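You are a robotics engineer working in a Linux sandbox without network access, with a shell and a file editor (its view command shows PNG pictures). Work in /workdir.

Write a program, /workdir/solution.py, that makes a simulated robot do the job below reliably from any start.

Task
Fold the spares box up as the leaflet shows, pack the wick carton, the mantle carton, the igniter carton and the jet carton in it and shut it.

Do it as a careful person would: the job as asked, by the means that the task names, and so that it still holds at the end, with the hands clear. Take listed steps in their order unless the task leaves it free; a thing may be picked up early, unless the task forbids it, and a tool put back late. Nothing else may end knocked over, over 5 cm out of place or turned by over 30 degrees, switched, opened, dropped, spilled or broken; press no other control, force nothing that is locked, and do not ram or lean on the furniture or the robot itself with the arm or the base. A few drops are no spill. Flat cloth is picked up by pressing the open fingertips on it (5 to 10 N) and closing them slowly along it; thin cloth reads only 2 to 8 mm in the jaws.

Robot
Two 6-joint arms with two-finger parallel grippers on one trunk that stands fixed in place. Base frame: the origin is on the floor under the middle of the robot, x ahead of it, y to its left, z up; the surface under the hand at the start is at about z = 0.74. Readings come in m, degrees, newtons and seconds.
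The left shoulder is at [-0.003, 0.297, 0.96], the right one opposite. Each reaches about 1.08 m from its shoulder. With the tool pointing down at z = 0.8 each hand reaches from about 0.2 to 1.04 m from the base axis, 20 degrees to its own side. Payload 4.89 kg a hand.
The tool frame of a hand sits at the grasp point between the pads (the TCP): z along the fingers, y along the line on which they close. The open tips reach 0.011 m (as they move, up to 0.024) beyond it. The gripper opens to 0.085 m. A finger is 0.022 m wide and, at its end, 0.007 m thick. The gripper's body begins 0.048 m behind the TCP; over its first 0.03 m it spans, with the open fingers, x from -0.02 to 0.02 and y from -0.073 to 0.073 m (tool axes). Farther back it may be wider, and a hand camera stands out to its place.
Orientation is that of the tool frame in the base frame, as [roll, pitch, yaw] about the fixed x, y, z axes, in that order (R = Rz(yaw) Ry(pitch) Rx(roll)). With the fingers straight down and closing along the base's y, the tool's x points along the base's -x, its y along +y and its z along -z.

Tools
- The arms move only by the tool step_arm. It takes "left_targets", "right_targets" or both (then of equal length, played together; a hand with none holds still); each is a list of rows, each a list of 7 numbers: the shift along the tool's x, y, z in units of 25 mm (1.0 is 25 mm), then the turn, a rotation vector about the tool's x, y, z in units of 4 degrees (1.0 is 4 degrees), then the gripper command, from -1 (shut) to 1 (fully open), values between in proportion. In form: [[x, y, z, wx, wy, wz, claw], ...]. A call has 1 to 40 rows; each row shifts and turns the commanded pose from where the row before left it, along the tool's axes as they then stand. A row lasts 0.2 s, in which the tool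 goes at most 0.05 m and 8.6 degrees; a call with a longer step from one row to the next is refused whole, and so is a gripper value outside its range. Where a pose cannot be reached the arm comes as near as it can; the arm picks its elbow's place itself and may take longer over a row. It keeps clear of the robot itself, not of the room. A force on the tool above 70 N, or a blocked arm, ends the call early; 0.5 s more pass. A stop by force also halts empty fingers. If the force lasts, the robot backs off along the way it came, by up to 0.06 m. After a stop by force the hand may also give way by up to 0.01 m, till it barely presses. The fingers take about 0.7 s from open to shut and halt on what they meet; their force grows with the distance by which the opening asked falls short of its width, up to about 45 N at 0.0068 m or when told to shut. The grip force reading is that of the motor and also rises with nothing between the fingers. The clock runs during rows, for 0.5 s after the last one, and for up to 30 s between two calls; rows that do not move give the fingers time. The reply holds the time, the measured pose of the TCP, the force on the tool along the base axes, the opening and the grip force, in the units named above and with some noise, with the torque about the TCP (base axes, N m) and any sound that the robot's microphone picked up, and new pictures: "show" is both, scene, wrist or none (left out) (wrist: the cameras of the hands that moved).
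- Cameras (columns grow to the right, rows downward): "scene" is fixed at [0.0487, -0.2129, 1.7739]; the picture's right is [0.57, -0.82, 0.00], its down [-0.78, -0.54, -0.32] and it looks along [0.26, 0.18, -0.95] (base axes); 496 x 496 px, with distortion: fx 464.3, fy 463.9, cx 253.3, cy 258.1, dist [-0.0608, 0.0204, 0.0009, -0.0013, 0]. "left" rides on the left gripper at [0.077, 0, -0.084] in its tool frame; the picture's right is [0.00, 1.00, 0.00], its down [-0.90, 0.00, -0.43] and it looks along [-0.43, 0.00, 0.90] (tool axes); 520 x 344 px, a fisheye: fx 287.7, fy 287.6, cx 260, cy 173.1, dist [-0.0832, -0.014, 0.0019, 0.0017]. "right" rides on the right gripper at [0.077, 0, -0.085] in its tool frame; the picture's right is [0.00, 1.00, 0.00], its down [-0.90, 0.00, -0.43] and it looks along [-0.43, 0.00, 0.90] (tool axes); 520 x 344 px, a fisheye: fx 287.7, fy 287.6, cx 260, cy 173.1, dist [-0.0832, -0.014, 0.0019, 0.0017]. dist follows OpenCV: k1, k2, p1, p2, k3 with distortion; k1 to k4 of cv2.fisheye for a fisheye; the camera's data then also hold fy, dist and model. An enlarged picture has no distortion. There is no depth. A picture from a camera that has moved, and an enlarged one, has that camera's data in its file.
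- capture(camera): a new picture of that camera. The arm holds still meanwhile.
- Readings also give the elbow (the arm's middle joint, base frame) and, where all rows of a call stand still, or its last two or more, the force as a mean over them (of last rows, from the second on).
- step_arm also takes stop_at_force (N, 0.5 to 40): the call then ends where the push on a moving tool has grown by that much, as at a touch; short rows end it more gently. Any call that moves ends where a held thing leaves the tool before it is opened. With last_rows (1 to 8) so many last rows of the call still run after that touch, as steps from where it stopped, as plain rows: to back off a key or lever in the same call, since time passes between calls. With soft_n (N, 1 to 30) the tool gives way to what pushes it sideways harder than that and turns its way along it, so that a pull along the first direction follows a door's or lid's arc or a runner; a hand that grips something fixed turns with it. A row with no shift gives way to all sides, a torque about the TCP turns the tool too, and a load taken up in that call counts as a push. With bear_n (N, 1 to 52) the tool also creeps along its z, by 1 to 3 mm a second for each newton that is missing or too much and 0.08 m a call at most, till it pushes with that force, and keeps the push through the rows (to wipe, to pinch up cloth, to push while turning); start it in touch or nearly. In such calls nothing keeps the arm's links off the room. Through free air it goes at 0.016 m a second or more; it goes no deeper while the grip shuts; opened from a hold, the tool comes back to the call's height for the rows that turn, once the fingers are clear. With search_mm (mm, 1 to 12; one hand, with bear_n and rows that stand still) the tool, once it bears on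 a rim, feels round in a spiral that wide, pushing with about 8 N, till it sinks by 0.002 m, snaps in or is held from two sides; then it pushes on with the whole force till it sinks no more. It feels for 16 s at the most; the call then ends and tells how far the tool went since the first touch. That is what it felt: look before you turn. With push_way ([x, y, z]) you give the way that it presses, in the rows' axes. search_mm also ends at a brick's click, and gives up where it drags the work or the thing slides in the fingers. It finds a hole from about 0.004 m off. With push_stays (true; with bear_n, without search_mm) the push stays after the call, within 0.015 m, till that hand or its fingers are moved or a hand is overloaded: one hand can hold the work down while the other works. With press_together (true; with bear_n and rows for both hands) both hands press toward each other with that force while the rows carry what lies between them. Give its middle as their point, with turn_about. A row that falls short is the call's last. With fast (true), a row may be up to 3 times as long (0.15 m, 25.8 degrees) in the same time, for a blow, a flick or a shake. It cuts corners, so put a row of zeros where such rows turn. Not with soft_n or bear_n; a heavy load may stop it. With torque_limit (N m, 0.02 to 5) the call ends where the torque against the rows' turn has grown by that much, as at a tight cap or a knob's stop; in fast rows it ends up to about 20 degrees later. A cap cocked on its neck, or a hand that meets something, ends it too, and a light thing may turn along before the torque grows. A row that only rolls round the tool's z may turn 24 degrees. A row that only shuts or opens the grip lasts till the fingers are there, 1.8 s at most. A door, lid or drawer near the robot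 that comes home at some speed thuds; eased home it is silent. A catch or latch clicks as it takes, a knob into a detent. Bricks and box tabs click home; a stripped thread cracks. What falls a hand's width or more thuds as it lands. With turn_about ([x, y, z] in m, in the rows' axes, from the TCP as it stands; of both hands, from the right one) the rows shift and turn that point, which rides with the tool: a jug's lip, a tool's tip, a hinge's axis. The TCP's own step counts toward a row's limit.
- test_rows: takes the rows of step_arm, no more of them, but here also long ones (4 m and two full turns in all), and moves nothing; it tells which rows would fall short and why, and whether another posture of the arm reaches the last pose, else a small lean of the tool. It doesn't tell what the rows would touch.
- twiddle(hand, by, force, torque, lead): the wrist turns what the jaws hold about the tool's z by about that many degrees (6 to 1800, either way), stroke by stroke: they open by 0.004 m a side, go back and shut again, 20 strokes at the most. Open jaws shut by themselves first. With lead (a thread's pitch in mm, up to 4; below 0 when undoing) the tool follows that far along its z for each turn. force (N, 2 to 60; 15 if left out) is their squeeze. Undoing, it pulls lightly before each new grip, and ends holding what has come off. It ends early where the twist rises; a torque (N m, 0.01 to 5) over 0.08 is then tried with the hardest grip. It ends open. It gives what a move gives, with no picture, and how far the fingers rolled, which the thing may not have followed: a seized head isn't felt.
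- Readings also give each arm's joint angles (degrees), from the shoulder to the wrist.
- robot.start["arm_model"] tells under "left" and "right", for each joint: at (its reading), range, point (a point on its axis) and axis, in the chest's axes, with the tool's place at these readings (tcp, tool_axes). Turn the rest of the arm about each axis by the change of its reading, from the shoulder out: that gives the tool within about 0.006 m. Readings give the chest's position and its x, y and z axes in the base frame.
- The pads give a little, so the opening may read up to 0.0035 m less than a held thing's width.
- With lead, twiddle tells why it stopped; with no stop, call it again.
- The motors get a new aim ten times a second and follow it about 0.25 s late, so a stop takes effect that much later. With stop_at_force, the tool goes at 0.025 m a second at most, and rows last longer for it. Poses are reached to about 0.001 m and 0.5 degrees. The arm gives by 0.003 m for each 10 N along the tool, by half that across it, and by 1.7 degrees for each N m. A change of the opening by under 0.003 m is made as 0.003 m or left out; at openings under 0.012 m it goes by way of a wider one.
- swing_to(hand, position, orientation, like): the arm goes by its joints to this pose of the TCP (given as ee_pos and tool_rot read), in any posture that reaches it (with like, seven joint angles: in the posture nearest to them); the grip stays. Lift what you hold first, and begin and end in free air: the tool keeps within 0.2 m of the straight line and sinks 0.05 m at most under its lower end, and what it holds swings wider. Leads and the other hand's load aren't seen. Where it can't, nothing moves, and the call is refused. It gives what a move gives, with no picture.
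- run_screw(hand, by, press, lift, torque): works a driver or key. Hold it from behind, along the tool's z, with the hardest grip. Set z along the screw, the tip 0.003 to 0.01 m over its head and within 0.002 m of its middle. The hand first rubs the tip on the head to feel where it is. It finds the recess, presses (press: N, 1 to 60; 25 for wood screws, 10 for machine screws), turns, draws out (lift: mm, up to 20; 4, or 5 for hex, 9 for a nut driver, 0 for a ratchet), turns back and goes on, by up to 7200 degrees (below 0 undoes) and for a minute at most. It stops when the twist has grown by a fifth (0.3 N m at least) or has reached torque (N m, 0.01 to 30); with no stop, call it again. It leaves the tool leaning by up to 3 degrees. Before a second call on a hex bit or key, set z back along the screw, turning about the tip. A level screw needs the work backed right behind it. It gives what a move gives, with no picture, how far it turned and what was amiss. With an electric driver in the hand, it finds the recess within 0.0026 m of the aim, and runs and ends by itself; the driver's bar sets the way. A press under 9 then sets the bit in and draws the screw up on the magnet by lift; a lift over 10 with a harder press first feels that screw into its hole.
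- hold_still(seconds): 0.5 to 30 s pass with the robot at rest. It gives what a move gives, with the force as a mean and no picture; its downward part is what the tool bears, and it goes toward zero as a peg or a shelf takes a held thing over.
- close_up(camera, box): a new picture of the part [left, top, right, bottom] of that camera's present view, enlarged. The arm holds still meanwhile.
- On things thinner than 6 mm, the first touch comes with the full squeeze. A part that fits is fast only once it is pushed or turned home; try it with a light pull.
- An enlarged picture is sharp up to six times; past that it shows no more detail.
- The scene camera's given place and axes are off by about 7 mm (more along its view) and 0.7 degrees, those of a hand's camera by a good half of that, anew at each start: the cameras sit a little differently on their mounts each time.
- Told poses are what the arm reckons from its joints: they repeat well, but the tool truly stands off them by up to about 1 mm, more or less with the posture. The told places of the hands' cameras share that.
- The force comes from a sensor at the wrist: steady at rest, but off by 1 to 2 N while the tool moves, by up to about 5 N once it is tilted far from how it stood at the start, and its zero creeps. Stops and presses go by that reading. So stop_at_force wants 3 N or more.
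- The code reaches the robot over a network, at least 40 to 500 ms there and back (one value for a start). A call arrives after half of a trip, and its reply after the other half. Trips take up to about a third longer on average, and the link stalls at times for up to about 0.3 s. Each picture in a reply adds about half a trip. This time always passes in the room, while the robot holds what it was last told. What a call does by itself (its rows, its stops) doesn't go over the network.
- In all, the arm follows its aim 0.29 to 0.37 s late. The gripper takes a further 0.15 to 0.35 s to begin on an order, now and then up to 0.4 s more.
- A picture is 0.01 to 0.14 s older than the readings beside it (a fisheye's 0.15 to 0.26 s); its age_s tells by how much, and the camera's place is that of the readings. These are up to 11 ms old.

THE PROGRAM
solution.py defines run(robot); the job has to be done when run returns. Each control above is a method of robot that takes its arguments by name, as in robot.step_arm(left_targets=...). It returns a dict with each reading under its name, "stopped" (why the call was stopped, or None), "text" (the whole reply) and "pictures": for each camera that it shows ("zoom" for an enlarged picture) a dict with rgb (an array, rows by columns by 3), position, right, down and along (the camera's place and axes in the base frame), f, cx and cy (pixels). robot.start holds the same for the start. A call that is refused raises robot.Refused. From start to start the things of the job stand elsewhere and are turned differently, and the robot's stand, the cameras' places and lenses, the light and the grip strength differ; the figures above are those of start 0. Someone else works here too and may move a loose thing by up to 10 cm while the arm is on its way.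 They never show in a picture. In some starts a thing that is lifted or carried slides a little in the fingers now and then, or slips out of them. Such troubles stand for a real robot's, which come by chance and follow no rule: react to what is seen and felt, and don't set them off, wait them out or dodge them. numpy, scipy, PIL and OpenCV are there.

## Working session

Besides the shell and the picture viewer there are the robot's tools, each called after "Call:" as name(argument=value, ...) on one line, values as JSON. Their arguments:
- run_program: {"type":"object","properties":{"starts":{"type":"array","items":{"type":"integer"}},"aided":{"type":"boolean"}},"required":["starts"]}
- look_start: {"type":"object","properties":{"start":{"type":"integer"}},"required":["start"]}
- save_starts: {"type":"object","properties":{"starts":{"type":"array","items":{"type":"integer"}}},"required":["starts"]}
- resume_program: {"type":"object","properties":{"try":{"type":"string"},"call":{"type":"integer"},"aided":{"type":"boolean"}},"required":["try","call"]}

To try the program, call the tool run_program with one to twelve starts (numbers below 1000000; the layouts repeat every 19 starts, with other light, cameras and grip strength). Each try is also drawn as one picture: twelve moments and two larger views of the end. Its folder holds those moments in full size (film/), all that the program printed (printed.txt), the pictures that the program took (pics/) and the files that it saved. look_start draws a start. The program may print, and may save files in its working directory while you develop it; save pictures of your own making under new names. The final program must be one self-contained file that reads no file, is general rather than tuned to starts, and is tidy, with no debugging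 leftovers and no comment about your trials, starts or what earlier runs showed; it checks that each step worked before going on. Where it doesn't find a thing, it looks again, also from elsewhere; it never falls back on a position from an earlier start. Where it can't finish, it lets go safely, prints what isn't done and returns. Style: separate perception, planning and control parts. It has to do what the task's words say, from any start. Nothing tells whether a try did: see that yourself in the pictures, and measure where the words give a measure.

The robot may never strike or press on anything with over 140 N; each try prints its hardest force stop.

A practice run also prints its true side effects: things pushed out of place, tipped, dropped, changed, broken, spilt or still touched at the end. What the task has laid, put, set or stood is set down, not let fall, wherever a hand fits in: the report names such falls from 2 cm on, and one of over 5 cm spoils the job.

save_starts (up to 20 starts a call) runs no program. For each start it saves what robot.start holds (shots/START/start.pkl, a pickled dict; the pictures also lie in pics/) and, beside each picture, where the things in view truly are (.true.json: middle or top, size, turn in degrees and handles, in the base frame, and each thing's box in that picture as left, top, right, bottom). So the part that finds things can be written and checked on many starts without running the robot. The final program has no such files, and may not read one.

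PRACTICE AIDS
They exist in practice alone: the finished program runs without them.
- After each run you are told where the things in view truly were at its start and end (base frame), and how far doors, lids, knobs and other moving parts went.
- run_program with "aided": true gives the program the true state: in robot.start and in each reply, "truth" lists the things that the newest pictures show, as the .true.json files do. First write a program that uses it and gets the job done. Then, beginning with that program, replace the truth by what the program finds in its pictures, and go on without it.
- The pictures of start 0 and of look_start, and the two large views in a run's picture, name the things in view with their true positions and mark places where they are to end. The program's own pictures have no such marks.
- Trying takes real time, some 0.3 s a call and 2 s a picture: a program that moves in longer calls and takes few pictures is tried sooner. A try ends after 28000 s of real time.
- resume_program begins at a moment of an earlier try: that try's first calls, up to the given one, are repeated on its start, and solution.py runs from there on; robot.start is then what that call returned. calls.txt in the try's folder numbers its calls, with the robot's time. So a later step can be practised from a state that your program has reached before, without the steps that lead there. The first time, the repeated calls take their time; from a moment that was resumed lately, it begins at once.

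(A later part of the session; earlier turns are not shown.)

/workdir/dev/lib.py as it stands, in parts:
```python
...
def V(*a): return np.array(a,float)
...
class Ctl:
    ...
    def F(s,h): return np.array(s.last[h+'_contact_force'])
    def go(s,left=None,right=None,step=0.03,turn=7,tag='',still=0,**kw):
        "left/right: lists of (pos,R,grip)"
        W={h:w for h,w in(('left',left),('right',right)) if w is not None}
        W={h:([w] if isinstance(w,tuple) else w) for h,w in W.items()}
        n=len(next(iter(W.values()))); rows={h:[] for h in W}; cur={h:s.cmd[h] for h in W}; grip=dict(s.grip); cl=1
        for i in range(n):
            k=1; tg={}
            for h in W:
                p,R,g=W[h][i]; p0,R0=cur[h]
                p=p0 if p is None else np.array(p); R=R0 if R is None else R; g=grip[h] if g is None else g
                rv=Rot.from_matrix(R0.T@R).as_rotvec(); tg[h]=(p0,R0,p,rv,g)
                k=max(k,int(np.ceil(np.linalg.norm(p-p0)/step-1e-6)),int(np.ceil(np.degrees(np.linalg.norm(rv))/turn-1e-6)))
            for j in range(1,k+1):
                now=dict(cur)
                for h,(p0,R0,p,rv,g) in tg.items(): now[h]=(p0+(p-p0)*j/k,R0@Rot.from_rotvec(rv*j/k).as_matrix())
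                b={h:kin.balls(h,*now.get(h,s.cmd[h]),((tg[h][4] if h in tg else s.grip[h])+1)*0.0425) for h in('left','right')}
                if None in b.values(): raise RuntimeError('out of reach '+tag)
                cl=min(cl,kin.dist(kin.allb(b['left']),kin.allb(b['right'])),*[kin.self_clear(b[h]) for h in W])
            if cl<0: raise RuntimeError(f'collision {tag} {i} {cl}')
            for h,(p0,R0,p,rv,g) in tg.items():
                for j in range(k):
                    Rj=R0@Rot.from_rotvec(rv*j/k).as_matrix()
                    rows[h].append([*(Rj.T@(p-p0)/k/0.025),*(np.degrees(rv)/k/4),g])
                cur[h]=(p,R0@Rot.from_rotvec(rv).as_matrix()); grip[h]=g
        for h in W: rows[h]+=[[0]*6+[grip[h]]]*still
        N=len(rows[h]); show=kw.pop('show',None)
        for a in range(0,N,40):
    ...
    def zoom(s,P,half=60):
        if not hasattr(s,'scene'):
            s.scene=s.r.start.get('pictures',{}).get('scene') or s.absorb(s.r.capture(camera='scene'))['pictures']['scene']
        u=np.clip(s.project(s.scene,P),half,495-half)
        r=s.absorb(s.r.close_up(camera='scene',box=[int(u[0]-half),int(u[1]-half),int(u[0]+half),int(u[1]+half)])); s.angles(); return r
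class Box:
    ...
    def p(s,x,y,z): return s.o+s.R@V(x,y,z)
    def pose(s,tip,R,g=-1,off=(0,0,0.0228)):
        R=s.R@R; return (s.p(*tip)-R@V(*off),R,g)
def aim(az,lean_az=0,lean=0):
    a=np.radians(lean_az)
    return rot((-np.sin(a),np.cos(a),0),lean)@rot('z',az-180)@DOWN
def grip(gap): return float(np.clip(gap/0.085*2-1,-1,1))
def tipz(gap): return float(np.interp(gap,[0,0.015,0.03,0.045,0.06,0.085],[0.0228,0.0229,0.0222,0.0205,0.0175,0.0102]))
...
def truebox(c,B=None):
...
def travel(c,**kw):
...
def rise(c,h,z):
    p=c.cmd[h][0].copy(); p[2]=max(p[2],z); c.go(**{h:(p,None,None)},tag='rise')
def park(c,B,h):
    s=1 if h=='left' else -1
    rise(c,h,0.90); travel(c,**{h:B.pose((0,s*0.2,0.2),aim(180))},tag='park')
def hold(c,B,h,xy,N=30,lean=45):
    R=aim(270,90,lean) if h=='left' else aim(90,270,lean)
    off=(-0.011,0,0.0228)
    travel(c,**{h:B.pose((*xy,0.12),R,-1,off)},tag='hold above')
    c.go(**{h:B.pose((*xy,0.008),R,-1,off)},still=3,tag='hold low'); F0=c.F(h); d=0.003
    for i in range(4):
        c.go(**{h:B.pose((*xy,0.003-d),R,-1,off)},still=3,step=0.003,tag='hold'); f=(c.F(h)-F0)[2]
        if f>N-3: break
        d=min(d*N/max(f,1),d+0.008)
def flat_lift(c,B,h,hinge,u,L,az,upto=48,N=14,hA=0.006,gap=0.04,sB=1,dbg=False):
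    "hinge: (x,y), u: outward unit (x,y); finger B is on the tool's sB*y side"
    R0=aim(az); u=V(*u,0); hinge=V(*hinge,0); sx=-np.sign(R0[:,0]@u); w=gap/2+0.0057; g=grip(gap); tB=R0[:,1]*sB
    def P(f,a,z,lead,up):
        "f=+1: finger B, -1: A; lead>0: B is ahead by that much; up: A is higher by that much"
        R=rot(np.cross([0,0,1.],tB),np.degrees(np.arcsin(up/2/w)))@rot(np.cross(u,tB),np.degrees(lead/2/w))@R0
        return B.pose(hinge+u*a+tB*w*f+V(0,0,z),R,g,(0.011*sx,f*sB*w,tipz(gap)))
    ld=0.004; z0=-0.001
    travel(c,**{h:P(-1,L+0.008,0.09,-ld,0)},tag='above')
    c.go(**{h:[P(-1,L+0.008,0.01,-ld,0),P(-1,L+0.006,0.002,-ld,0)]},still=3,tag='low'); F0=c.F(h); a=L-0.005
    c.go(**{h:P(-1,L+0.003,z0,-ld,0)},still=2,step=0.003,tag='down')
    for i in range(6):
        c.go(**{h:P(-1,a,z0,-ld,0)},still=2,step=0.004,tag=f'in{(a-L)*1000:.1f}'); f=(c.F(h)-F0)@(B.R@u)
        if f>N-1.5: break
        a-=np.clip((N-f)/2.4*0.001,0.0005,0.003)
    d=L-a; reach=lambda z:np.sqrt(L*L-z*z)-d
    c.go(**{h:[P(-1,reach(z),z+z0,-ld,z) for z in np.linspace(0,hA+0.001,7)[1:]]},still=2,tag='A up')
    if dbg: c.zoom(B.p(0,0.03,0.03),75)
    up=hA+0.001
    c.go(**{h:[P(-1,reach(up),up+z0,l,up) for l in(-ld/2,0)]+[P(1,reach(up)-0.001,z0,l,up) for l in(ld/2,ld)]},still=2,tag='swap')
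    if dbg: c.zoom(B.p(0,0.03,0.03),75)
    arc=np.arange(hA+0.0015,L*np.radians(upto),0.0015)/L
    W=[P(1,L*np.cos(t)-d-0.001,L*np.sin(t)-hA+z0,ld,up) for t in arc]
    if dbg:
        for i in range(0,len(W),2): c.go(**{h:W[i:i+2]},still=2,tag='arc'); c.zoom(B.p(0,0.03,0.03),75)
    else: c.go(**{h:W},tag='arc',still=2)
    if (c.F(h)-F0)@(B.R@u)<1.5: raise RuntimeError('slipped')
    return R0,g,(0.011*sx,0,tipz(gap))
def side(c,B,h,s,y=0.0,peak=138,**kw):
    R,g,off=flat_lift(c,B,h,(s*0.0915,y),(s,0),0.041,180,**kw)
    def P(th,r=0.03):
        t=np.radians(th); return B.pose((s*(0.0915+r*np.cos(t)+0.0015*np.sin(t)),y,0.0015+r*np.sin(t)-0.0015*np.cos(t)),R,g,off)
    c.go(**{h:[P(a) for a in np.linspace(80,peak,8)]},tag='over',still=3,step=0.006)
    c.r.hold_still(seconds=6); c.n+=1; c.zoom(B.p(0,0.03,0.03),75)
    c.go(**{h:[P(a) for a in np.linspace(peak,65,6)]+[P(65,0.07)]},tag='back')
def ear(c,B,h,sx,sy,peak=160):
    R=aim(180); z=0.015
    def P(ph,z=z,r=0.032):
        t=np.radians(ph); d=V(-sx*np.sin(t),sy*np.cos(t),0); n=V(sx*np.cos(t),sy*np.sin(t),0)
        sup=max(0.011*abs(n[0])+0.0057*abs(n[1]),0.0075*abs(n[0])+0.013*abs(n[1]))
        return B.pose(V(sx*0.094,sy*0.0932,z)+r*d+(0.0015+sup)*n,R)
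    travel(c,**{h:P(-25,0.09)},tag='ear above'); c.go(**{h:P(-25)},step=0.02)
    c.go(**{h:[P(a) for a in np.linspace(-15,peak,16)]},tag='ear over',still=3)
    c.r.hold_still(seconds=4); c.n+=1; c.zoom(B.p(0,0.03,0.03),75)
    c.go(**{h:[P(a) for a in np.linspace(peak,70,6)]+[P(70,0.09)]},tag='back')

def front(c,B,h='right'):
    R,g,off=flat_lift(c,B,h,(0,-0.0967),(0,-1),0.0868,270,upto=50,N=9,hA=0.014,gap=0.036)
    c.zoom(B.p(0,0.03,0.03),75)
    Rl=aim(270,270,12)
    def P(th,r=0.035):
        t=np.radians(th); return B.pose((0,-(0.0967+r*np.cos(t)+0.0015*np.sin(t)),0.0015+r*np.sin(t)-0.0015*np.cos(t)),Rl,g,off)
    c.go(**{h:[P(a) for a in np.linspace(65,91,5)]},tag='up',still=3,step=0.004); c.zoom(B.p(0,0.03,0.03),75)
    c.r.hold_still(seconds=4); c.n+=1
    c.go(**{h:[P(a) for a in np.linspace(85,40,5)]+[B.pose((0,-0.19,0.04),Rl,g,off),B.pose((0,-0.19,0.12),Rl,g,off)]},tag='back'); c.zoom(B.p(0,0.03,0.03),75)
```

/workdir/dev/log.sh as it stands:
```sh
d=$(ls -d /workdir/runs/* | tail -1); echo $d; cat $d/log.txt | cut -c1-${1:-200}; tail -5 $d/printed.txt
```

Call:
resume_program(try="019_start1", call=75, aided=true)

```text
start 1: the program ran to its end; ended at 281 s after 50 calls; force stops 0; side effects: spares box is still touched; picture: runs/020_start1/film.png
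truly, at the start (base frame, m): spares box middle [0.446, 0.158, 0.741], turned 5.0 degrees; wick carton middle [0.553, -0.18, 0.759], turned -86.0 degrees; spares box inside top [0.446, 0.16, 0.743], turned 5.0 degrees; mantle carton middle [0.486, -0.184, 0.759], turned -86.0 degrees; igniter carton middle [0.414, -0.189, 0.759], turned -86.0 degrees; jet carton middle [0.346, -0.194, 0.759], turned -86.0 degrees; spares box right back ear middle [0.548, 0.283, 0.741], turned to 0.0 degrees (shut 90.0, open 0.0); spares box right side middle [0.558, 0.167, 0.741], turned to 0.0 degrees (shut 90.0, open 0.0); spares box back wall middle [0.437, 0.275, 0.741], turned to -0.0 degrees (shut 90.0, open 0.0); spares box right lid wing middle [0.53, 0.397, 0.741], turned to 0.0 degrees (shut 90.0, open 0.0); spares box right front ear middle [0.567, 0.049, 0.741], turned to 0.0 degrees (shut 90.0, open 0.0); spares box lid middle [0.428, 0.386, 0.741], turned to 0.0 degrees (shut 90.0, open 0.0); spares box front wall middle [0.455, 0.041, 0.741], turned to -0.0 degrees (shut 90.0, open 0.0); spares box wall top middle [0.457, 0.018, 0.741], turned to 0.0 degrees (shut 90.0, open 0.0); spares box left back ear middle [0.326, 0.265, 0.741], turned to 0.0 degrees (shut 90.0, open 0.0); spares box left side middle [0.335, 0.149, 0.741], turned to 0.0 degrees (shut 90.0, open 0.0)
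truly, at the end (base frame, m): spares box middle [0.451, 0.161, 0.741], turned 5.0 degrees; wick carton middle [0.553, -0.18, 0.759], turned -86.0 degrees; spares box inside top [0.451, 0.163, 0.743], turned 5.0 degrees; mantle carton middle [0.486, -0.184, 0.759], turned -86.0 degrees; igniter carton middle [0.414, -0.189, 0.759], turned -86.0 degrees; jet carton middle [0.346, -0.194, 0.759], turned -86.0 degrees; spares box back wall middle [0.442, 0.278, 0.741], turned to 0.0 degrees (shut 90.0, open 0.0); spares box right back ear middle [0.518, 0.26, 0.767], turned to 89.7 degrees (shut 90.0, open 0.0); spares box left back ear middle [0.367, 0.248, 0.768], turned to 89.6 degrees (shut 90.0, open 0.0); spares box right side middle [0.548, 0.169, 0.761], turned to 75.2 degrees (shut 90.0, open 0.0); spares box left side middle [0.353, 0.153, 0.761], turned to 70.1 degrees (shut 90.0, open 0.0); spares box inner wall middle [0.463, 0.019, 0.789], turned to -18.4 degrees (shut 90.0, open 0.0); spares box wall top middle [0.461, 0.038, 0.776], turned to -0.9 degrees (shut 90.0, open 0.0); spares box right front ear middle [0.531, 0.076, 0.767], turned to 94.3 degrees (shut 90.0, open 0.0); spares box front wall middle [0.46, 0.052, 0.757], turned to 51.4 degrees (shut 90.0, open 0.0); spares box left front ear middle [0.385, 0.063, 0.769], turned to 90.9 degrees (shut 90.0, open 0.0)
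truly, parts that move: spares box right back ear turns from 90 (shut) to 0 (open) degrees: 0 at the start, 0 to 152.7 on the way, 89.7 at the end; spares box right side turns from 90 (shut) to 0 (open) degrees: 0 at the start, 0 to 133.4 on the way, 75.2 at the end; spares box back wall turns from 90 (shut) to 0 (open) degrees: -0 at the start, -0 to -0 on the way, 0 at the end; spares box right lid wing turns from 90 (shut) to 0 (open) degrees: 0 at the start, 0 to 0 on the way, 0 at the end; spares box right front ear turns from 90 (shut) to 0 (open) degrees: 0 at the start, 0 to 160.1 on the way, 94.3 at the end; spares box lid turns from 90 (shut) to 0 (open) degrees: 0 at the start, 0 to 0 on the way, -0 at the end; spares box front wall turns from 90 (shut) to 0 (open) degrees: -0 at the start, -0 to 91.1 on the way, 51.4 at the end; spares box wall top turns from 90 (shut) to 0 (open) degrees: 0 at the start, -6.4 to 12.9 on the way, -0.9 at the end
```

```bash
cd /workdir; tail -2 runs/019_start1/calls.txt; bash dev/log.sh 170
```

```text
74 154.8 s step_arm
75 155.2 s close_up
/workdir/runs/020_start1
[ 1.5 -1.2 28.3]
[rise] #1 r: e=(-0.2,-0.7,0.1) a=0.1 F=(-0.2,0.1,-0.1) g=0 | lF=(1.7,-1.2,27.2)   
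[park] #2 r: e=(-0.6,-0.1,0.1) a=0.1 F=(0.3,0.5,0.1) g=0 | lF=(1.2,-1.0,28.4)   
[rise] #3 l: e=(-0.9,-2.4,-7.8) a=1.0 F=(-0.7,-2.5,0.9) g=0   
[park] #4 l: e=(0.5,-3.7,-6.5) a=1.3 F=(-0.2,-1.1,-0.1) g=0   
     RF=94 LF=91 [([0.45, 0.16, 0.742], 5.0, 0)]
   box [0.45   0.1597] 5.33 3
[hold above] #7 r: e=(1.7,-0.5,-0.1) a=0.5 F=(0.0,0.8,-1.2) g=0   
[hold low] #8 r: e=(-0.0,0.0,0.0) a=0.3 F=(-0.1,1.0,-1.3) g=0   
[hold] #9 r: e=(-0.3,0.1,2.8) a=0.3 F=(-2.0,-0.1,5.5) g=0   
[hold] #10 r: e=(-0.3,0.0,6.2) a=0.3 F=(-3.3,-0.9,12.5) g=0   
     RS=75 LS=70 RF=94 LF=91 [([0.45, 0.16, 0.741], 5.0, 0)]
   box [0.45   0.1596] 5.33 5
[ear above] #12 l: e=(-0.0,0.3,0.3) a=0.4 F=(0.2,0.1,0.4) g=0 | rF=(-2.9,-0.7,12.3)   
[] #13 l: e=(-0.2,0.1,-0.8) a=0.4 F=(-0.1,-0.4,0.4) g=0 | rF=(-3.8,-0.7,13.0)   
[ear over] #14 l: e=(0.3,0.6,-0.1) a=0.3 F=(0.8,0.4,0.2) g=0 | rF=(-3.1,-0.6,12.4)   
     RS=75 LS=70 RF=94 LF=91 LB=152 [([0.45, 0.16, 0.741], 5.0, 0)]
[back] #17 l: e=(0.0,-0.2,-0.5) a=0.3 F=(-0.2,-0.4,-0.1) g=0 | rF=(-2.2,-0.8,12.0)   
     RS=75 LS=70 RF=94 LF=91 LB=90 [([0.45, 0.16, 0.741], 5.0, 0)]
   box [0.45 0.16] 5.2 5
[] #19 l: e=(-0.1,0.3,-0.5) a=0.4 F=(0.0,-0.8,0.2) g=0 | rF=(-2.8,-0.4,12.0)   
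[ear above] #20 l: e=(-0.1,-1.2,0.3) a=0.4 F=(-0.4,-0.2,0.7) g=0 | rF=(-2.8,-0.7,12.7)   
[] #21 l: e=(-0.1,-0.4,0.6) a=0.2 F=(0.3,-0.5,0.6) g=0 | rF=(-3.2,-0.6,13.0)   
[ear over] #22 l: e=(-0.4,0.6,0.3) a=0.2 F=(-0.8,-0.1,0.5) g=0 | rF=(-2.9,-0.5,12.7)   
     RS=75 LS=70 RF=94 LF=91 RB=153 LB=90 [([0.45, 0.16, 0.741], 5.0, 0)]
[back] #25 l: e=(0.4,0.0,0.5) a=0.1 F=(0.4,-0.3,-0.1) g=0 | rF=(-2.3,-0.5,12.4)   
     RS=75 LS=70 RF=94 LF=91 RB=90 LB=90 [([0.45, 0.16, 0.741], 5.0, 0)]
   box [0.4504 0.16  ] 5.03 5
[rise] #27 l: e=(-0.1,0.1,0.1) a=0.2 F=(-0.2,0.0,0.1) g=0 | rF=(-2.3,-0.4,12.3)   
[park] #28 l: e=(0.2,0.8,0.3) a=0.2 F=(0.3,-0.2,0.2) g=0 | rF=(-2.8,-0.4,12.3)   
[rise] #29 r: e=(-0.2,0.2,0.0) a=0.3 F=(-0.4,1.1,-2.2) g=0   
[park] #30 r: e=(0.7,0.2,-0.2) a=0.3 F=(-0.9,0.0,-0.1) g=0   
     RF=94 LF=91 RB=90 LB=90 [([0.45, 0.16, 0.742], 5.0, 0)]
   box [0.4503 0.1597] 5.03 3
[hold above] #32 l: e=(0.5,-0.2,-0.2) a=0.2 F=(-0.4,-1.5,0.6) g=0   
[hold low] #33 l: e=(-1.1,-0.0,0.3) a=0.3 F=(-0.3,-1.8,1.1) g=0   
[hold] #34 l: e=(-0.9,0.3,3.3) a=0.3 F=(-2.3,-2.4,10.6) g=0   
[hold] #35 l: e=(-0.9,0.5,9.5) a=0.5 F=(-5.5,-3.5,30.3) g=0   
     RS=75 LS=70 RF=94 LF=91 RB=90 LB=90 [([0.45, 0.16, 0.741], 5.0, 0)]
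   box [0.4504 0.1598] 5.02 5
[above] #37 r: e=(-0.1,0.4,-0.4) a=0.1 F=(-0.2,-0.1,0.2) g=36 | lF=(-5.1,-3.3,29.9)   
[low] #38 r: e=(0.1,-0.2,0.6) a=0.1 F=(-0.9,0.0,0.1) g=36 | lF=(-4.9,-3.4,29.8)   
[down] #39 r: e=(0.7,-0.7,1.5) a=0.1 F=(-0.2,-0.6,2.5) g=36 | lF=(-4.5,-3.2,29.7)   
[in-5.0] #40 r: e=(0.4,-3.7,1.8) a=0.7 F=(0.2,-11.3,3.8) g=36 | lF=(-4.3,-2.5,29.3)   
[A up] #41 r: e=(0.4,-3.4,1.4) a=0.7 F=(-0.8,-11.3,4.2) g=36 | lF=(-3.8,-1.6,29.2)   
[swap] #42 r: e=(1.0,-4.1,0.8) a=0.7 F=(2.9,-11.2,3.6) g=36 | lF=(-4.2,-0.1,29.4)   
[arc] #44 r: e=(-0.0,-1.4,0.9) a=0.3 F=(0.0,-3.8,2.1) g=36 | lF=(-3.4,0.6,29.1)   
     RS=75 LS=70 RF=94 LF=91 RB=90 LB=90 FW=41 WT=12 IW=11 [([0.451, 0.161, 0.741], 5.0, 0)]
[up] #46 r: e=(0.0,0.1,11.8) a=0.9 F=(-4.3,-4.0,26.3) g=37 | lF=(-2.0,0.9,28.2)   
     RS=75 LS=70 RF=94 LF=92 RB=90 LB=90 FW=91 WT=-6 IW=-8 [([0.451, 0.161, 0.741], 5.0, 0)]
[back] #49 r: e=(-1.3,-0.6,1.1) a=0.3 F=(-0.3,0.5,-0.7) g=36 | lF=(-2.7,0.9,29.4)   
     RS=75 LS=70 RF=94 LF=91 RB=90 LB=90 FW=51 WT=-1 IW=-18 [([0.451, 0.161, 0.741], 5.0, 0)]
```

```bash
cd /workdir; python3 - <<'E'
s=open('dev/lib.py').read()
s=s[:s.index("def front(")]
s+='''def front(c,B,h='right'):
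    Z=lambda:c.zoom(B.p(0,-0.05,0.03),60)
    R,g,off=flat_lift(c,B,h,(0,-0.0967),(0,-1),0.0868,270,upto=50,N=9,hA=0.014,gap=0.03)
    L=0.0868; Y=-0.0967; H=0.0421
    c.go(**{h:[B.pose((0,Y-0.0015-L*np.cos(t),L*np.sin(t)-0.014),R,g,off) for t in np.radians([62,72,82,90])]},tag='up',still=2,step=0.005); Z()
    def P(th,r=0.031):
        t=np.radians(th); return B.pose((0,Y+r*np.sin(t)-0.0015*np.cos(t),H+r*np.cos(t)+0.0015*np.sin(t)),R,g,off)
    for a in(20,40,60,88):
        c.go(**{h:[P(a-10),P(a)]},tag=f'top{a}',still=2,step=0.004); Z()
    o1=(0,0.015,tipz(0.03)); R1=aim(180)
    c.go(**{h:B.pose((0,-0.069,0.043),aim(180,90,4),g,o1)},tag='roll',still=2); Z()
    for z in(0.036,0.028,0.02,0.011):
        c.go(**{h:B.pose((0,-0.069,z),R1,g,o1)},tag=f'down{z}',still=2,step=0.004); Z()
    for gap in(0.024,0.018,0.013,0.0):
        c.go(**{h:B.pose((0,-0.0987+max(gap,0.0105)/2,0.011),R1,grip(gap))},tag=f'gap{gap}',still=5,step=0.002); Z()
    c.go(**{h:(None,None,grip(0.03))},still=4); Z()
    rise(c,h,0.88); Z()
'''
open('dev/lib.py','w').write(s)
E
cat > solution.py <<'E'
import sys; sys.path.insert(0,'/workdir/dev')
from lib import *
def run(robot):
    c=Ctl(robot); B=Box(0.4504,0.1598,5.0)
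    front(c,B)
E
sed -n 108,113p runs/020_start1/calls.txt
```

```text
108 235.0 s step_arm
109 237.2 s step_arm
110 239.4 s step_arm
111 239.7 s close_up
112 244.4 s step_arm
113 246.8 s step_arm
```

Call:
resume_program(try="020_start1", call=111, aided=true)

```text
start 1: the program ran to its end; ended at 316 s after 41 calls; force stops 0; side effects: spares box is still touched; picture: runs/021_start1/film.png
truly, at the start (base frame, m): spares box middle [0.446, 0.158, 0.741], turned 5.0 degrees; wick carton middle [0.553, -0.18, 0.759], turned -86.0 degrees; spares box inside top [0.446, 0.16, 0.743], turned 5.0 degrees; mantle carton middle [0.486, -0.184, 0.759], turned -86.0 degrees; igniter carton middle [0.414, -0.189, 0.759], turned -86.0 degrees; jet carton middle [0.346, -0.194, 0.759], turned -86.0 degrees; spares box right back ear middle [0.548, 0.283, 0.741], turned to 0.0 degrees (shut 90.0, open 0.0); spares box right side middle [0.558, 0.167, 0.741], turned to 0.0 degrees (shut 90.0, open 0.0); spares box back wall middle [0.437, 0.275, 0.741], turned to -0.0 degrees (shut 90.0, open 0.0); spares box right lid wing middle [0.53, 0.397, 0.741], turned to 0.0 degrees (shut 90.0, open 0.0); spares box right front ear middle [0.567, 0.049, 0.741], turned to 0.0 degrees (shut 90.0, open 0.0); spares box lid middle [0.428, 0.386, 0.741], turned to 0.0 degrees (shut 90.0, open 0.0); spares box front wall middle [0.455, 0.041, 0.741], turned to -0.0 degrees (shut 90.0, open 0.0); spares box wall top middle [0.457, 0.018, 0.741], turned to 0.0 degrees (shut 90.0, open 0.0); spares box left back ear middle [0.326, 0.265, 0.741], turned to 0.0 degrees (shut 90.0, open 0.0); spares box left side middle [0.335, 0.149, 0.741], turned to 0.0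 degrees (shut 90.0, open 0.0)
truly, at the end (base frame, m): spares box middle [0.451, 0.161, 0.741], turned 5.0 degrees; wick carton middle [0.553, -0.18, 0.759], turned -86.0 degrees; spares box inside top [0.451, 0.162, 0.743], turned 5.0 degrees; mantle carton middle [0.486, -0.184, 0.759], turned -86.0 degrees; igniter carton middle [0.414, -0.189, 0.759], turned -86.0 degrees; jet carton middle [0.346, -0.194, 0.759], turned -86.0 degrees; spares box back wall middle [0.442, 0.277, 0.741], turned to 0.0 degrees (shut 90.0, open 0.0); spares box inner wall middle [0.459, 0.07, 0.791], turned to 1.6 degrees (shut 90.0, open 0.0); spares box left back ear middle [0.364, 0.247, 0.77], turned to 89.5 degrees (shut 90.0, open 0.0); spares box right back ear middle [0.524, 0.26, 0.77], turned to 89.7 degrees (shut 90.0, open 0.0); spares box wall top middle [0.46, 0.05, 0.78], turned to 86.7 degrees (shut 90.0, open 0.0); spares box left side middle [0.351, 0.153, 0.76], turned to 62.9 degrees (shut 90.0, open 0.0); spares box right side middle [0.552, 0.169, 0.76], turned to 63.3 degrees (shut 90.0, open 0.0); spares box front wall middle [0.46, 0.055, 0.76], turned to 63.8 degrees (shut 90.0, open 0.0); spares box left front ear middle [0.38, 0.067, 0.771], turned to 101.8 degrees (shut 90.0, open 0.0); spares box right front ear middle [0.537, 0.079, 0.771], turned to 101.9 degrees (shut 90.0, open 0.0)
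truly, parts that move: spares box right back ear turns from 90 (shut) to 0 (open) degrees: 0 at the start, 0 to 152.7 on the way, 89.7 at the end; spares box right side turns from 90 (shut) to 0 (open) degrees: 0 at the start, 0 to 75.4 on the way, 63.3 at the end; spares box back wall turns from 90 (shut) to 0 (open) degrees: -0 at the start, -0 to -0 on the way, 0 at the end; spares box right lid wing turns from 90 (shut) to 0 (open) degrees: 0 at the start, 0 to 0 on the way, 0 at the end; spares box right front ear turns from 90 (shut) to 0 (open) degrees: 0 at the start, 0 to 170.5 on the way, 101.9 at the end; spares box lid turns from 90 (shut) to 0 (open) degrees: 0 at the start, 0 to 0 on the way, -0 at the end; spares box front wall turns from 90 (shut) to 0 (open) degrees: -0 at the start, -0 to 109.1 on the way, 63.8 at the end; spares box wall top turns from 90 (shut) to 0 (open) degrees: 0 at the start, 0 to 145.8 on the way, 86.7 at the end
```

```bash
cd /workdir; bash dev/log.sh 170
```

```text
/workdir/runs/021_start1
[above] #1 r: e=(0.0,0.1,1.3) a=0.0 F=(-1.0,0.2,0.4) g=30 | lF=(-4.9,-3.4,29.6)   
[low] #2 r: e=(0.8,-0.1,-0.5) a=0.0 F=(-0.8,0.1,0.3) g=30 | lF=(-4.7,-3.6,29.9)   
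[down] #3 r: e=(1.0,-0.5,1.6) a=0.1 F=(0.6,-2.0,4.4) g=30 | lF=(-4.5,-3.2,29.4)   
[in-5.0] #4 r: e=(1.3,-3.8,1.7) a=0.5 F=(0.3,-9.5,5.4) g=30 | lF=(-4.3,-2.4,29.6)   
[A up] #5 r: e=(0.9,-3.4,1.2) a=0.7 F=(0.0,-10.2,5.0) g=30 | lF=(-4.1,-1.6,29.5)   
[swap] #6 r: e=(1.4,-4.0,0.2) a=0.8 F=(2.3,-11.9,3.0) g=30 | lF=(-4.2,-0.4,29.4)   
[arc] #8 r: e=(1.2,-1.2,0.4) a=0.5 F=(0.7,-3.4,1.3) g=30 | lF=(-3.3,0.3,29.2)   
[up] #9 r: e=(-0.0,-0.8,0.0) a=0.2 F=(0.0,-1.8,1.5) g=30 | lF=(-3.0,0.3,29.0)   
     RS=75 LS=70 RF=94 LF=91 RB=90 LB=90 FW=84 WT=7 IW=6 [([0.451, 0.161, 0.741], 5.0, 0)]
[top20] #12 r: e=(0.0,-0.2,0.4) a=0.2 F=(-0.2,-2.0,1.1) g=30 | lF=(-3.0,0.3,29.0)   
     RS=75 LS=70 RF=103 LF=100 RB=90 LB=90 FW=94 WT=6 IW=5 [([0.451, 0.161, 0.741], 5.0, 0)]
[top40] #14 r: e=(0.3,-0.6,1.2) a=0.4 F=(-0.3,-2.8,4.1) g=30 | lF=(-2.8,-0.1,29.1)   
     RS=74 LS=68 RF=136 LF=122 RB=90 LB=90 FW=99 WT=10 IW=8 [([0.451, 0.161, 0.741], 5.0, 0)]
[top60] #16 r: e=(0.9,-0.4,2.2) a=0.4 F=(0.9,-2.2,6.6) g=30 | lF=(-2.6,0.1,28.7)   
     RS=71 LS=67 RF=149 LF=139 RB=90 LB=90 FW=104 WT=19 IW=11 [([0.451, 0.161, 0.741], 5.0, 0)]
[top88] #18 r: e=(0.6,1.2,4.5) a=0.2 F=(-1.4,0.6,10.6) g=30 | lF=(-2.2,0.2,28.6)   
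     RS=67 LS=66 RF=146 LF=142 RB=90 LB=90 FW=105 WT=48 IW=11 [([0.451, 0.161, 0.741], 5.0, 0)]
[roll] #20 r: e=(-0.7,0.7,1.4) a=0.5 F=(-3.8,1.2,7.0) g=30 | lF=(-1.9,-0.1,28.5)   
     RS=65 LS=65 RF=151 LF=151 RB=90 LB=90 FW=107 WT=60 IW=9 [([0.451, 0.161, 0.741], 5.0, 0)]
[down0.036] #22 r: e=(-0.5,1.5,2.4) a=0.6 F=(-5.0,1.4,8.6) g=30 | lF=(-1.8,-0.4,28.5)   
     RS=64 LS=64 RF=162 LF=162 RB=90 LB=90 FW=108 WT=76 IW=8 [([0.451, 0.161, 0.741], 5.0, 0)]
[down0.028] #24 r: e=(-0.0,1.0,2.6) a=0.4 F=(-0.8,0.2,8.7) g=30 | lF=(-1.9,-0.1,28.6)   
     RS=63 LS=63 RF=169 LF=169 RB=90 LB=90 FW=109 WT=99 IW=8 [([0.451, 0.161, 0.741], 5.0, 0)]
[down0.02] #26 r: e=(0.4,1.6,2.6) a=0.6 F=(-0.2,3.3,9.6) g=31 | lF=(-1.9,-0.4,28.6)   
     RS=63 LS=63 RF=170 LF=170 RB=90 LB=90 FW=109 WT=113 IW=7 [([0.451, 0.161, 0.741], 5.0, 0)]
[down0.011] #28 r: e=(0.8,3.3,8.2) a=1.2 F=(-3.4,6.8,19.9) g=32 | lF=(-1.2,-0.7,28.4)   
     RS=63 LS=63 RF=170 LF=170 RB=90 LB=90 FW=108 WT=116 IW=5 [([0.451, 0.161, 0.741], 5.0, 0)]
[gap0.024] #30 r: e=(0.7,4.5,8.2) a=1.0 F=(-2.2,8.5,20.8) g=26 | lF=(-1.3,-1.2,28.6)   
     RS=63 LS=63 RF=169 LF=169 RB=90 LB=90 FW=103 WT=124 IW=4 [([0.451, 0.161, 0.741], 5.0, 0)]
[gap0.018] #32 r: e=(0.9,3.7,8.9) a=1.1 F=(-3.4,5.7,20.9) g=21 | lF=(-1.0,-1.3,28.3)   
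     RS=63 LS=63 RF=167 LF=167 RB=90 LB=90 FW=95 WT=135 IW=2 [([0.451, 0.161, 0.741], 5.0, 0)]
[gap0.013] #34 r: e=(1.0,2.7,9.1) a=0.9 F=(-2.5,1.5,23.4) g=19 | lF=(-0.8,-0.9,28.3)   
     RS=63 LS=63 RF=164 LF=164 RB=90 LB=90 FW=89 WT=145 IW=-1 [([0.451, 0.161, 0.741], 5.0, 0)]
[gap0.0] #36 r: e=(0.7,3.2,9.3) a=1.1 F=(-4.2,3.1,23.6) g=18 | lF=(-0.7,-1.2,28.1)   
     RS=63 LS=63 RF=164 LF=164 RB=90 LB=90 FW=87 WT=146 IW=-1 [([0.451, 0.161, 0.741], 5.0, 0)]
[] #38 r: e=(0.8,2.4,10.2) a=1.9 F=(-0.6,-0.1,1.6) g=30 | lF=(-1.5,-1.2,29.1)   
     RS=63 LS=63 RF=159 LF=159 RB=90 LB=90 FW=78 WT=133 IW=4 [([0.451, 0.161, 0.741], 5.0, 0)]
[rise] #40 r: e=(0.3,-0.3,-1.2) a=0.2 F=(-0.4,-0.5,-0.5) g=30 | lF=(-1.5,-1.3,29.2)   
     RS=63 LS=63 RF=102 LF=102 RB=90 LB=90 FW=64 WT=87 IW=2 [([0.451, 0.161, 0.741], 5.0, 0)]
```

```bash
cd /workdir
python3 - <<'E'
s=open('dev/lib.py').read()
s=s.replace("""        d=min(d*N/max(f,1),d+0.008)
""","""        d=min(d*N/max(f,1),d+0.008)
    f=c.F(h)-F0; c.go(**{h:(c.cmd[h][0]+V(f[0]/1.5,f[1]/3,0)*0.001,None,None)},still=2,tag='relax')
""")
s=s.replace("""still=2,step=0.003,tag='down')
""","""still=2,step=0.003,tag='down'); z0+=((c.F(h)-F0)[2]-1.5)/2*0.001
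""")
s=s.replace("f=(c.F(h)-F0)@(B.R@u)\n        if f>N-1.5","f=(c.F(h)-F0)@(B.R@u-V(0,0,0.4))\n        if f>N-1.5")
s=s.replace("upto=48,N=14","upto=48,N=12.5")
s=s.replace("P(-25,0.09)","P(-40,0.09)").replace("P(-25)},step","P(-40)},step").replace("np.linspace(-15,peak,16)","np.linspace(-30,peak,18)")
open('dev/lib.py','w').write(s)
E
cat > solution.py <<'E'
import sys; sys.path.insert(0,'/workdir/dev')
from lib import *
def run(robot):
    c=Ctl(robot); B=Box(0.446,0.158,4.6); h='right'
    park(c,B,'right'); hold(c,B,'left',(0,0.05),N=42,lean=45); B=truebox(c,B)
    side(c,B,h,1,y=0.01,peak=168); B=truebox(c,B)
    rise(c,h,0.86); travel(c,right=B.pose((0,-0.2,0.12),aim(180)))
    side(c,B,h,-1,y=0.01,peak=168); B=truebox(c,B)
    ear(c,B,h,-1,-1,peak=142); B=truebox(c,B)
    travel(c,right=B.pose((0,-0.2,0.12),aim(180)))
    ear(c,B,h,1,-1,peak=142); B=truebox(c,B)
    front(c,B)
E
```

```text
(no output)
```

Call:
run_program(starts=[1], aided=true)

```text
start 1: the program crashed; ended at 191 s after 75 calls; force stops 0; side effects: spares box is still touched; spares box front is still touched; spares box inner is still touched; picture: runs/022_start1/film.png
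truly, at the start (base frame, m): spares box middle [0.446, 0.158, 0.741], turned 5.0 degrees; wick carton middle [0.553, -0.18, 0.759], turned -86.0 degrees; spares box inside top [0.446, 0.16, 0.743], turned 5.0 degrees; mantle carton middle [0.486, -0.184, 0.759], turned -86.0 degrees; igniter carton middle [0.414, -0.189, 0.759], turned -86.0 degrees; jet carton middle [0.346, -0.194, 0.759], turned -86.0 degrees; spares box right back ear middle [0.548, 0.283, 0.741], turned to 0.0 degrees (shut 90.0, open 0.0); spares box right side middle [0.558, 0.167, 0.741], turned to 0.0 degrees (shut 90.0, open 0.0); spares box back wall middle [0.437, 0.275, 0.741], turned to -0.0 degrees (shut 90.0, open 0.0); spares box right lid wing middle [0.53, 0.397, 0.741], turned to 0.0 degrees (shut 90.0, open 0.0); spares box right front ear middle [0.567, 0.049, 0.741], turned to 0.0 degrees (shut 90.0, open 0.0); spares box lid middle [0.428, 0.386, 0.741], turned to 0.0 degrees (shut 90.0, open 0.0); spares box front wall middle [0.455, 0.041, 0.741], turned to -0.0 degrees (shut 90.0, open 0.0); spares box wall top middle [0.457, 0.018, 0.741], turned to 0.0 degrees (shut 90.0, open 0.0); spares box left back ear middle [0.326, 0.265, 0.741], turned to 0.0 degrees (shut 90.0, open 0.0); spares box left side middle [0.335, 0.149, 0.741], turned to 0.0 degrees (shut 90.0, open 0.0)
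truly, at the end (base frame, m): spares box middle [0.445, 0.16, 0.741], turned 5.0 degrees; wick carton middle [0.553, -0.18, 0.759], turned -86.0 degrees; spares box inside top [0.445, 0.162, 0.743], turned 5.0 degrees; mantle carton middle [0.486, -0.184, 0.759], turned -86.0 degrees; igniter carton middle [0.414, -0.189, 0.759], turned -86.0 degrees; jet carton middle [0.346, -0.194, 0.759], turned -86.0 degrees; spares box wall top middle [0.453, 0.068, 0.781], turned to 97.5 degrees (shut 90.0, open 0.0); spares box inner wall middle [0.451, 0.089, 0.774], turned to 11.8 degrees (shut 90.0, open 0.0); spares box front wall middle [0.453, 0.064, 0.762], turned to 90.6 degrees (shut 90.0, open 0.0); spares box back wall middle [0.435, 0.276, 0.741], turned to -0.0 degrees (shut 90.0, open 0.0); spares box right front ear middle [0.519, 0.072, 0.762], turned to 90.0 degrees (shut 90.0, open 0.0); spares box left front ear middle [0.387, 0.062, 0.762], turned to 90.6 degrees (shut 90.0, open 0.0); spares box left side middle [0.354, 0.152, 0.762], turned to 90.2 degrees (shut 90.0, open 0.0); spares box right side middle [0.536, 0.167, 0.762], turned to 90.0 degrees (shut 90.0, open 0.0); spares box right back ear middle [0.537, 0.282, 0.762], turned to -25.5 degrees (shut 90.0, open 0.0); spares box left back ear middle [0.33, 0.262, 0.762], turned to -39.0 degrees (shut 90.0, open 0.0)
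truly, parts that move: spares box right back ear turns from 90 (shut) to 0 (open) degrees: 0 at the start, -53.9 to 0 on the way, -25.5 at the end; spares box right side turns from 90 (shut) to 0 (open) degrees: 0 at the start, 0 to 153.2 on the way, 90 at the end; spares box back wall turns from 90 (shut) to 0 (open) degrees: -0 at the start, -0 to -0 on the way, -0 at the end; spares box right lid wing turns from 90 (shut) to 0 (open) degrees: 0 at the start, 0 to 0 on the way, 0 at the end; spares box right front ear turns from 90 (shut) to 0 (open) degrees: 0 at the start, -53.9 to 142.6 on the way, 90 at the end; spares box lid turns from 90 (shut) to 0 (open) degrees: 0 at the start, 0 to 0 on the way, -0 at the end; spares box front wall turns from 90 (shut) to 0 (open) degrees: -0 at the start, -0 to 90.8 on the way, 90.6 at the end; spares box wall top turns from 90 (shut) to 0 (open) degrees: 0 at the start, 0 to 97.5 on the way, 97.5 at the end
Traceback (most recent call last):
  File "solution.py", line 12, in run
    front(c,B)
    ~~~~~^^^^^
  File "/workdir/dev/lib.py", line 194, in front
    c.go(**{h:B.pose((0,-0.069,z),R1,g,o1)},tag=f'down{z}',still=2,step=0.004); Z()
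    ~~~~^^^^^^^^^^^^^^^^^^^^^^^^^^^^^^^^^^^^^^^^^^^^^^^^^^^^^^^^^^^^^^^^^^^^^^
  File "/workdir/dev/lib.py", line 74, in go
    if r['stopped'] and 'stop_at_force' not in kw: raise RuntimeError(r['stopped'])
                                                   ^^^^^^^^^^^^^^^^^^^^^^^^^^^^^^^^
RuntimeError: stopped in row 4 (right hand): the held thing left the tool; the commanded pose is now the measured one
```

```bash
cd /workdir; bash dev/log.sh 170 | grep -v -E '^\[(above|low|rise|park|ear above|)\]'
```

```text
/workdir/runs/022_start1
[hold above] #3 l: e=(-0.2,-0.8,-0.0) a=0.2 F=(-0.7,-2.0,1.2) g=0   
[hold low] #4 l: e=(-0.7,0.8,-0.1) a=0.3 F=(-0.4,-2.3,1.3) g=0   
[hold] #5 l: e=(-0.2,0.7,3.1) a=0.3 F=(-2.8,-2.8,14.5) g=0   
[hold] #6 l: e=(-0.2,0.9,9.3) a=0.8 F=(-5.5,-3.9,33.4) g=0   
[hold] #7 l: e=(-0.2,1.1,12.2) a=1.1 F=(-7.1,-4.1,43.5) g=0   
[relax] #8 l: e=(3.9,1.6,12.2) a=1.3 F=(4.2,-3.0,40.6) g=0   
      [([0.446, 0.158, 0.741], 4.0, 0)]
   box [0.4464 0.158 ] 4.42 5
[down] #12 r: e=(0.8,0.1,1.2) a=0.3 F=(0.3,-0.2,2.9) g=40 | lF=(3.6,-3.0,40.7)   
[in-5.0] #13 r: e=(2.9,-0.4,1.1) a=0.8 F=(8.8,2.3,0.0) g=40 | lF=(2.2,-2.7,41.3)   
[in-6.2] #14 r: e=(3.5,-0.3,1.1) a=0.9 F=(10.3,0.2,-0.1) g=40 | lF=(1.1,-2.6,41.6)   
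[A up] #15 r: e=(3.4,-0.6,0.2) a=0.9 F=(8.4,-0.8,-0.5) g=40 | lF=(-0.1,-2.5,42.0)   
[swap] #16 r: e=(3.9,-0.9,0.7) a=1.0 F=(10.4,-1.3,0.9) g=40 | lF=(-0.9,-1.9,42.0)   
[arc] #17 r: e=(3.0,-0.5,1.6) a=0.9 F=(9.2,-1.6,1.8) g=40 | lF=(-2.4,-1.9,42.7)   
[over] #18 cl=16 r: e=(2.5,0.3,9.9) a=0.7 F=(3.9,-2.3,18.5) g=41 | lF=(-2.0,-1.7,41.8)   
     RS=153 RF=-54 RB=-54 [([0.444, 0.158, 0.741], 4.0, 0)]
[back] #21 cl=16 r: e=(-0.2,0.3,0.2) a=0.4 F=(-0.7,0.1,-0.3) g=40 | lF=(-2.4,-2.1,42.1)   
     RS=90 RF=-26 RB=-26 [([0.444, 0.158, 0.741], 4.0, 0)]
   box [0.444 0.158] 4.28 5
[down] #27 r: e=(-0.8,0.3,1.7) a=0.2 F=(-2.2,-1.3,3.5) g=40 | lF=(-2.0,-2.0,42.3)   
[in-5.0] #28 r: e=(-3.7,-0.5,0.8) a=0.7 F=(-10.7,-1.9,4.2) g=40 | lF=(-1.7,-1.9,41.7)   
[in-6.5] #29 r: e=(-4.7,-0.8,0.8) a=0.8 F=(-15.3,-1.1,5.0) g=40 | lF=(-0.8,-1.7,41.0)   
[A up] #30 r: e=(-4.2,-0.9,0.4) a=1.0 F=(-13.3,-2.8,2.0) g=40 | lF=(0.6,-1.9,41.1)   
[swap] #31 r: e=(-4.9,-1.1,0.6) a=1.3 F=(-14.8,-3.0,2.0) g=40 | lF=(1.2,-1.9,40.6)   
[arc] #32 r: e=(-3.5,0.2,1.7) a=0.8 F=(-12.9,-1.4,5.2) g=40 | lF=(3.5,-1.8,40.1)   
[over] #33 r: e=(-1.7,0.7,8.4) a=0.4 F=(-10.2,-3.4,18.7) g=41 | lF=(4.0,-1.5,40.0)   
     RS=90 LS=158 LF=-71 RB=-26 LB=-71 [([0.446, 0.159, 0.741], 5.0, 0)]
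[back] #36 r: e=(-0.2,-0.3,0.7) a=0.3 F=(-0.5,0.1,-0.2) g=40 | lF=(3.1,-1.9,40.4)   
     RS=90 LS=93 LF=-39 RB=-26 LB=-39 [([0.446, 0.159, 0.741], 5.0, 0)]
   box [0.446  0.1586] 4.73 5
[ear over] #40 r: e=(-0.2,-0.5,-0.8) a=0.4 F=(-0.1,-0.4,-0.4) g=0 | lF=(2.6,-1.5,41.1)   
     RS=90 LS=89 RF=-26 LF=144 RB=-26 LB=-39 [([0.446, 0.159, 0.741], 5.0, 0)]
[back] #43 r: e=(0.3,-0.7,0.2) a=0.5 F=(-0.1,-0.2,0.0) g=0 | lF=(2.4,-1.0,41.1)   
     RS=90 LS=88 LF=84 RB=-26 LB=-39 [([0.446, 0.159, 0.741], 5.0, 0)]
   box [0.446  0.1586] 4.73 5
[ear over] #48 r: e=(-0.0,-0.7,0.0) a=0.5 F=(-1.1,-0.9,-0.3) g=0 | lF=(1.7,-1.5,41.3)   
     RS=87 LS=88 RF=142 LF=84 RB=-26 LB=-39 [([0.446, 0.159, 0.741], 5.0, 0)]
[back] #51 r: e=(-0.1,-0.3,0.1) a=0.5 F=(-0.3,0.1,-0.2) g=0 | lF=(1.4,-1.4,41.4)   
     RS=86 LS=88 RF=84 LF=84 RB=-26 LB=-39 [([0.446, 0.159, 0.741], 5.0, 0)]
   box [0.446  0.1586] 4.73 5
[down] #55 r: e=(0.0,0.4,1.6) a=0.2 F=(-0.1,-1.6,2.4) g=30 | lF=(1.4,-1.6,41.4)   
[in-5.0] #56 r: e=(0.3,-3.4,1.2) a=0.8 F=(-0.8,-12.8,4.3) g=30 | lF=(1.2,-0.7,41.2)   
[A up] #57 r: e=(0.8,-3.2,0.6) a=0.9 F=(0.8,-13.7,2.5) g=30 | lF=(0.6,0.3,41.4)   
[swap] #58 r: e=(1.1,-3.7,0.2) a=0.5 F=(3.2,-14.7,2.4) g=30 | lF=(0.2,1.7,41.7)   
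[arc] #60 r: e=(0.7,-0.4,1.4) a=0.2 F=(1.5,-4.0,1.7) g=30 | lF=(-0.3,2.0,41.9)   
[up] #61 r: e=(0.1,0.4,1.4) a=0.2 F=(-0.2,-2.3,1.4) g=30 | lF=(-0.3,1.8,42.1)   
     RS=85 LS=88 RF=89 LF=89 RB=-26 LB=-39 FW=85 WT=7 IW=6 [([0.445, 0.16, 0.741], 5.0, 0)]
[top20] #63 r: e=(-0.3,0.2,1.5) a=0.2 F=(0.0,-4.1,1.6) g=30 | lF=(-0.3,1.9,42.0)   
     RS=85 LS=88 RF=90 LF=90 RB=-26 LB=-39 FW=91 WT=10 IW=8 [([0.445, 0.16, 0.741], 5.0, 0)]
[top40] #65 r: e=(-0.1,-0.3,2.6) a=0.2 F=(-0.3,-5.2,3.5) g=30 | lF=(-0.3,2.1,42.0)   
     RS=85 LS=88 RF=91 LF=90 RB=-26 LB=-39 FW=91 WT=25 IW=12 [([0.445, 0.16, 0.741], 5.0, 0)]
[top60] #67 r: e=(-0.2,0.4,3.1) a=0.2 F=(-0.5,-4.5,3.3) g=30 | lF=(-0.1,1.9,42.0)   
     RS=85 LS=88 RF=92 LF=91 RB=-26 LB=-39 FW=91 WT=44 IW=12 [([0.445, 0.16, 0.741], 5.0, 0)]
[top88] #69 r: e=(-0.2,1.6,3.7) a=0.3 F=(0.0,-0.6,4.6) g=30 | lF=(-0.2,1.8,42.2)   
     RS=87 LS=88 RF=95 LF=91 RB=-26 LB=-39 FW=91 WT=71 IW=12 [([0.445, 0.16, 0.741], 5.0, 0)]
[roll] #71 r: e=(-0.3,1.2,2.4) a=0.5 F=(-0.9,0.1,3.4) g=30 | lF=(-0.1,1.7,42.0)   
     RS=87 LS=88 RF=94 LF=89 RB=-26 LB=-39 FW=88 WT=83 IW=8 [([0.445, 0.16, 0.741], 5.0, 0)]
[down0.036] #73 r: e=(-0.2,1.4,3.9) a=0.1 F=(-1.6,-0.5,8.4) g=31 | lF=(-0.2,1.6,41.7)   
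     RS=89 LS=89 RF=90 LF=90 RB=-26 LB=-39 FW=89 WT=90 IW=9 [([0.445, 0.16, 0.741], 5.0, 0)]
[down0.028] #75 r: e=(-0.1,2.0,6.0) a=0.3 F=(-1.8,-1.0,6.0) g=30  stopped in row 4 (right hand): the held thing left the tool; the commanded  
    ~~~~^^^^^^^^^^^^^^^^^^^^^^^^^^^^^^^^^^^^^^^^^^^^^^^^^^^^^^^^^^^^^^^^^^^^^^
  File "/workdir/dev/lib.py", line 74, in go
    if r['stopped'] and 'stop_at_force' not in kw: raise RuntimeError(r['stopped'])
                                                   ^^^^^^^^^^^^^^^^^^^^^^^^^^^^^^^^
RuntimeError: stopped in row 4 (right hand): the held thing left the tool; the commanded pose is now the measured one
```

```bash
cd /workdir
python3 - <<'E'
s=open('dev/lib.py').read()
s=s.replace("grip=dict(s.grip); cl=1","grip=dict(s.grip); cl=1; owner=[]")
s=s.replace("            if cl<0: raise","            owner+=[i]*k\n            if cl<0: raise")
s=s.replace("""        if r['stopped'] and 'stop_at_force' not in kw: raise""","""        if r['stopped'] and 'held thing left' in r['stopped']:
            import re; m=re.search(r'row (\\d+)',r['stopped']); i=owner[min(a+int(m.group(1))-1,len(owner)-1)] if m else n-1
            return s.go(**{h:W[h][i:] for h in W},step=step,turn=turn,tag=tag+'+',still=still,**kw)
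        if r['stopped'] and 'stop_at_force' not in kw: raise""")
s=s.replace("f[0]/1.5","f[0]/2.6")
open('dev/lib.py','w').write(s)
E
cat > solution.py <<'E'
import sys; sys.path.insert(0,'/workdir/dev')
from lib import *
def run(robot):
    c=Ctl(robot); B=Box(0.4453,0.160,4.8); h='right'
    Z=lambda:c.zoom(B.p(0,-0.05,0.03),45)
    g=grip(0.03); c.grip[h]=g; o1=(0,0.015,tipz(0.03)); R1=aim(180)
    for z in(0.028,0.02,0.011):
        c.go(**{h:B.pose((0,-0.069,z),R1,g,o1)},tag=f'down{z}',still=2,step=0.004); Z()
    for gap in(0.024,0.018,0.013,0.0):
        c.go(**{h:B.pose((0,-0.0987+max(gap,0.0105)/2,0.011),R1,grip(gap))},tag=f'gap{gap}',still=5,step=0.002); Z()
    c.go(**{h:(None,None,grip(0.03))},still=4); Z()
    rise(c,h,0.88); Z()
E
```

```text
(no output)
```

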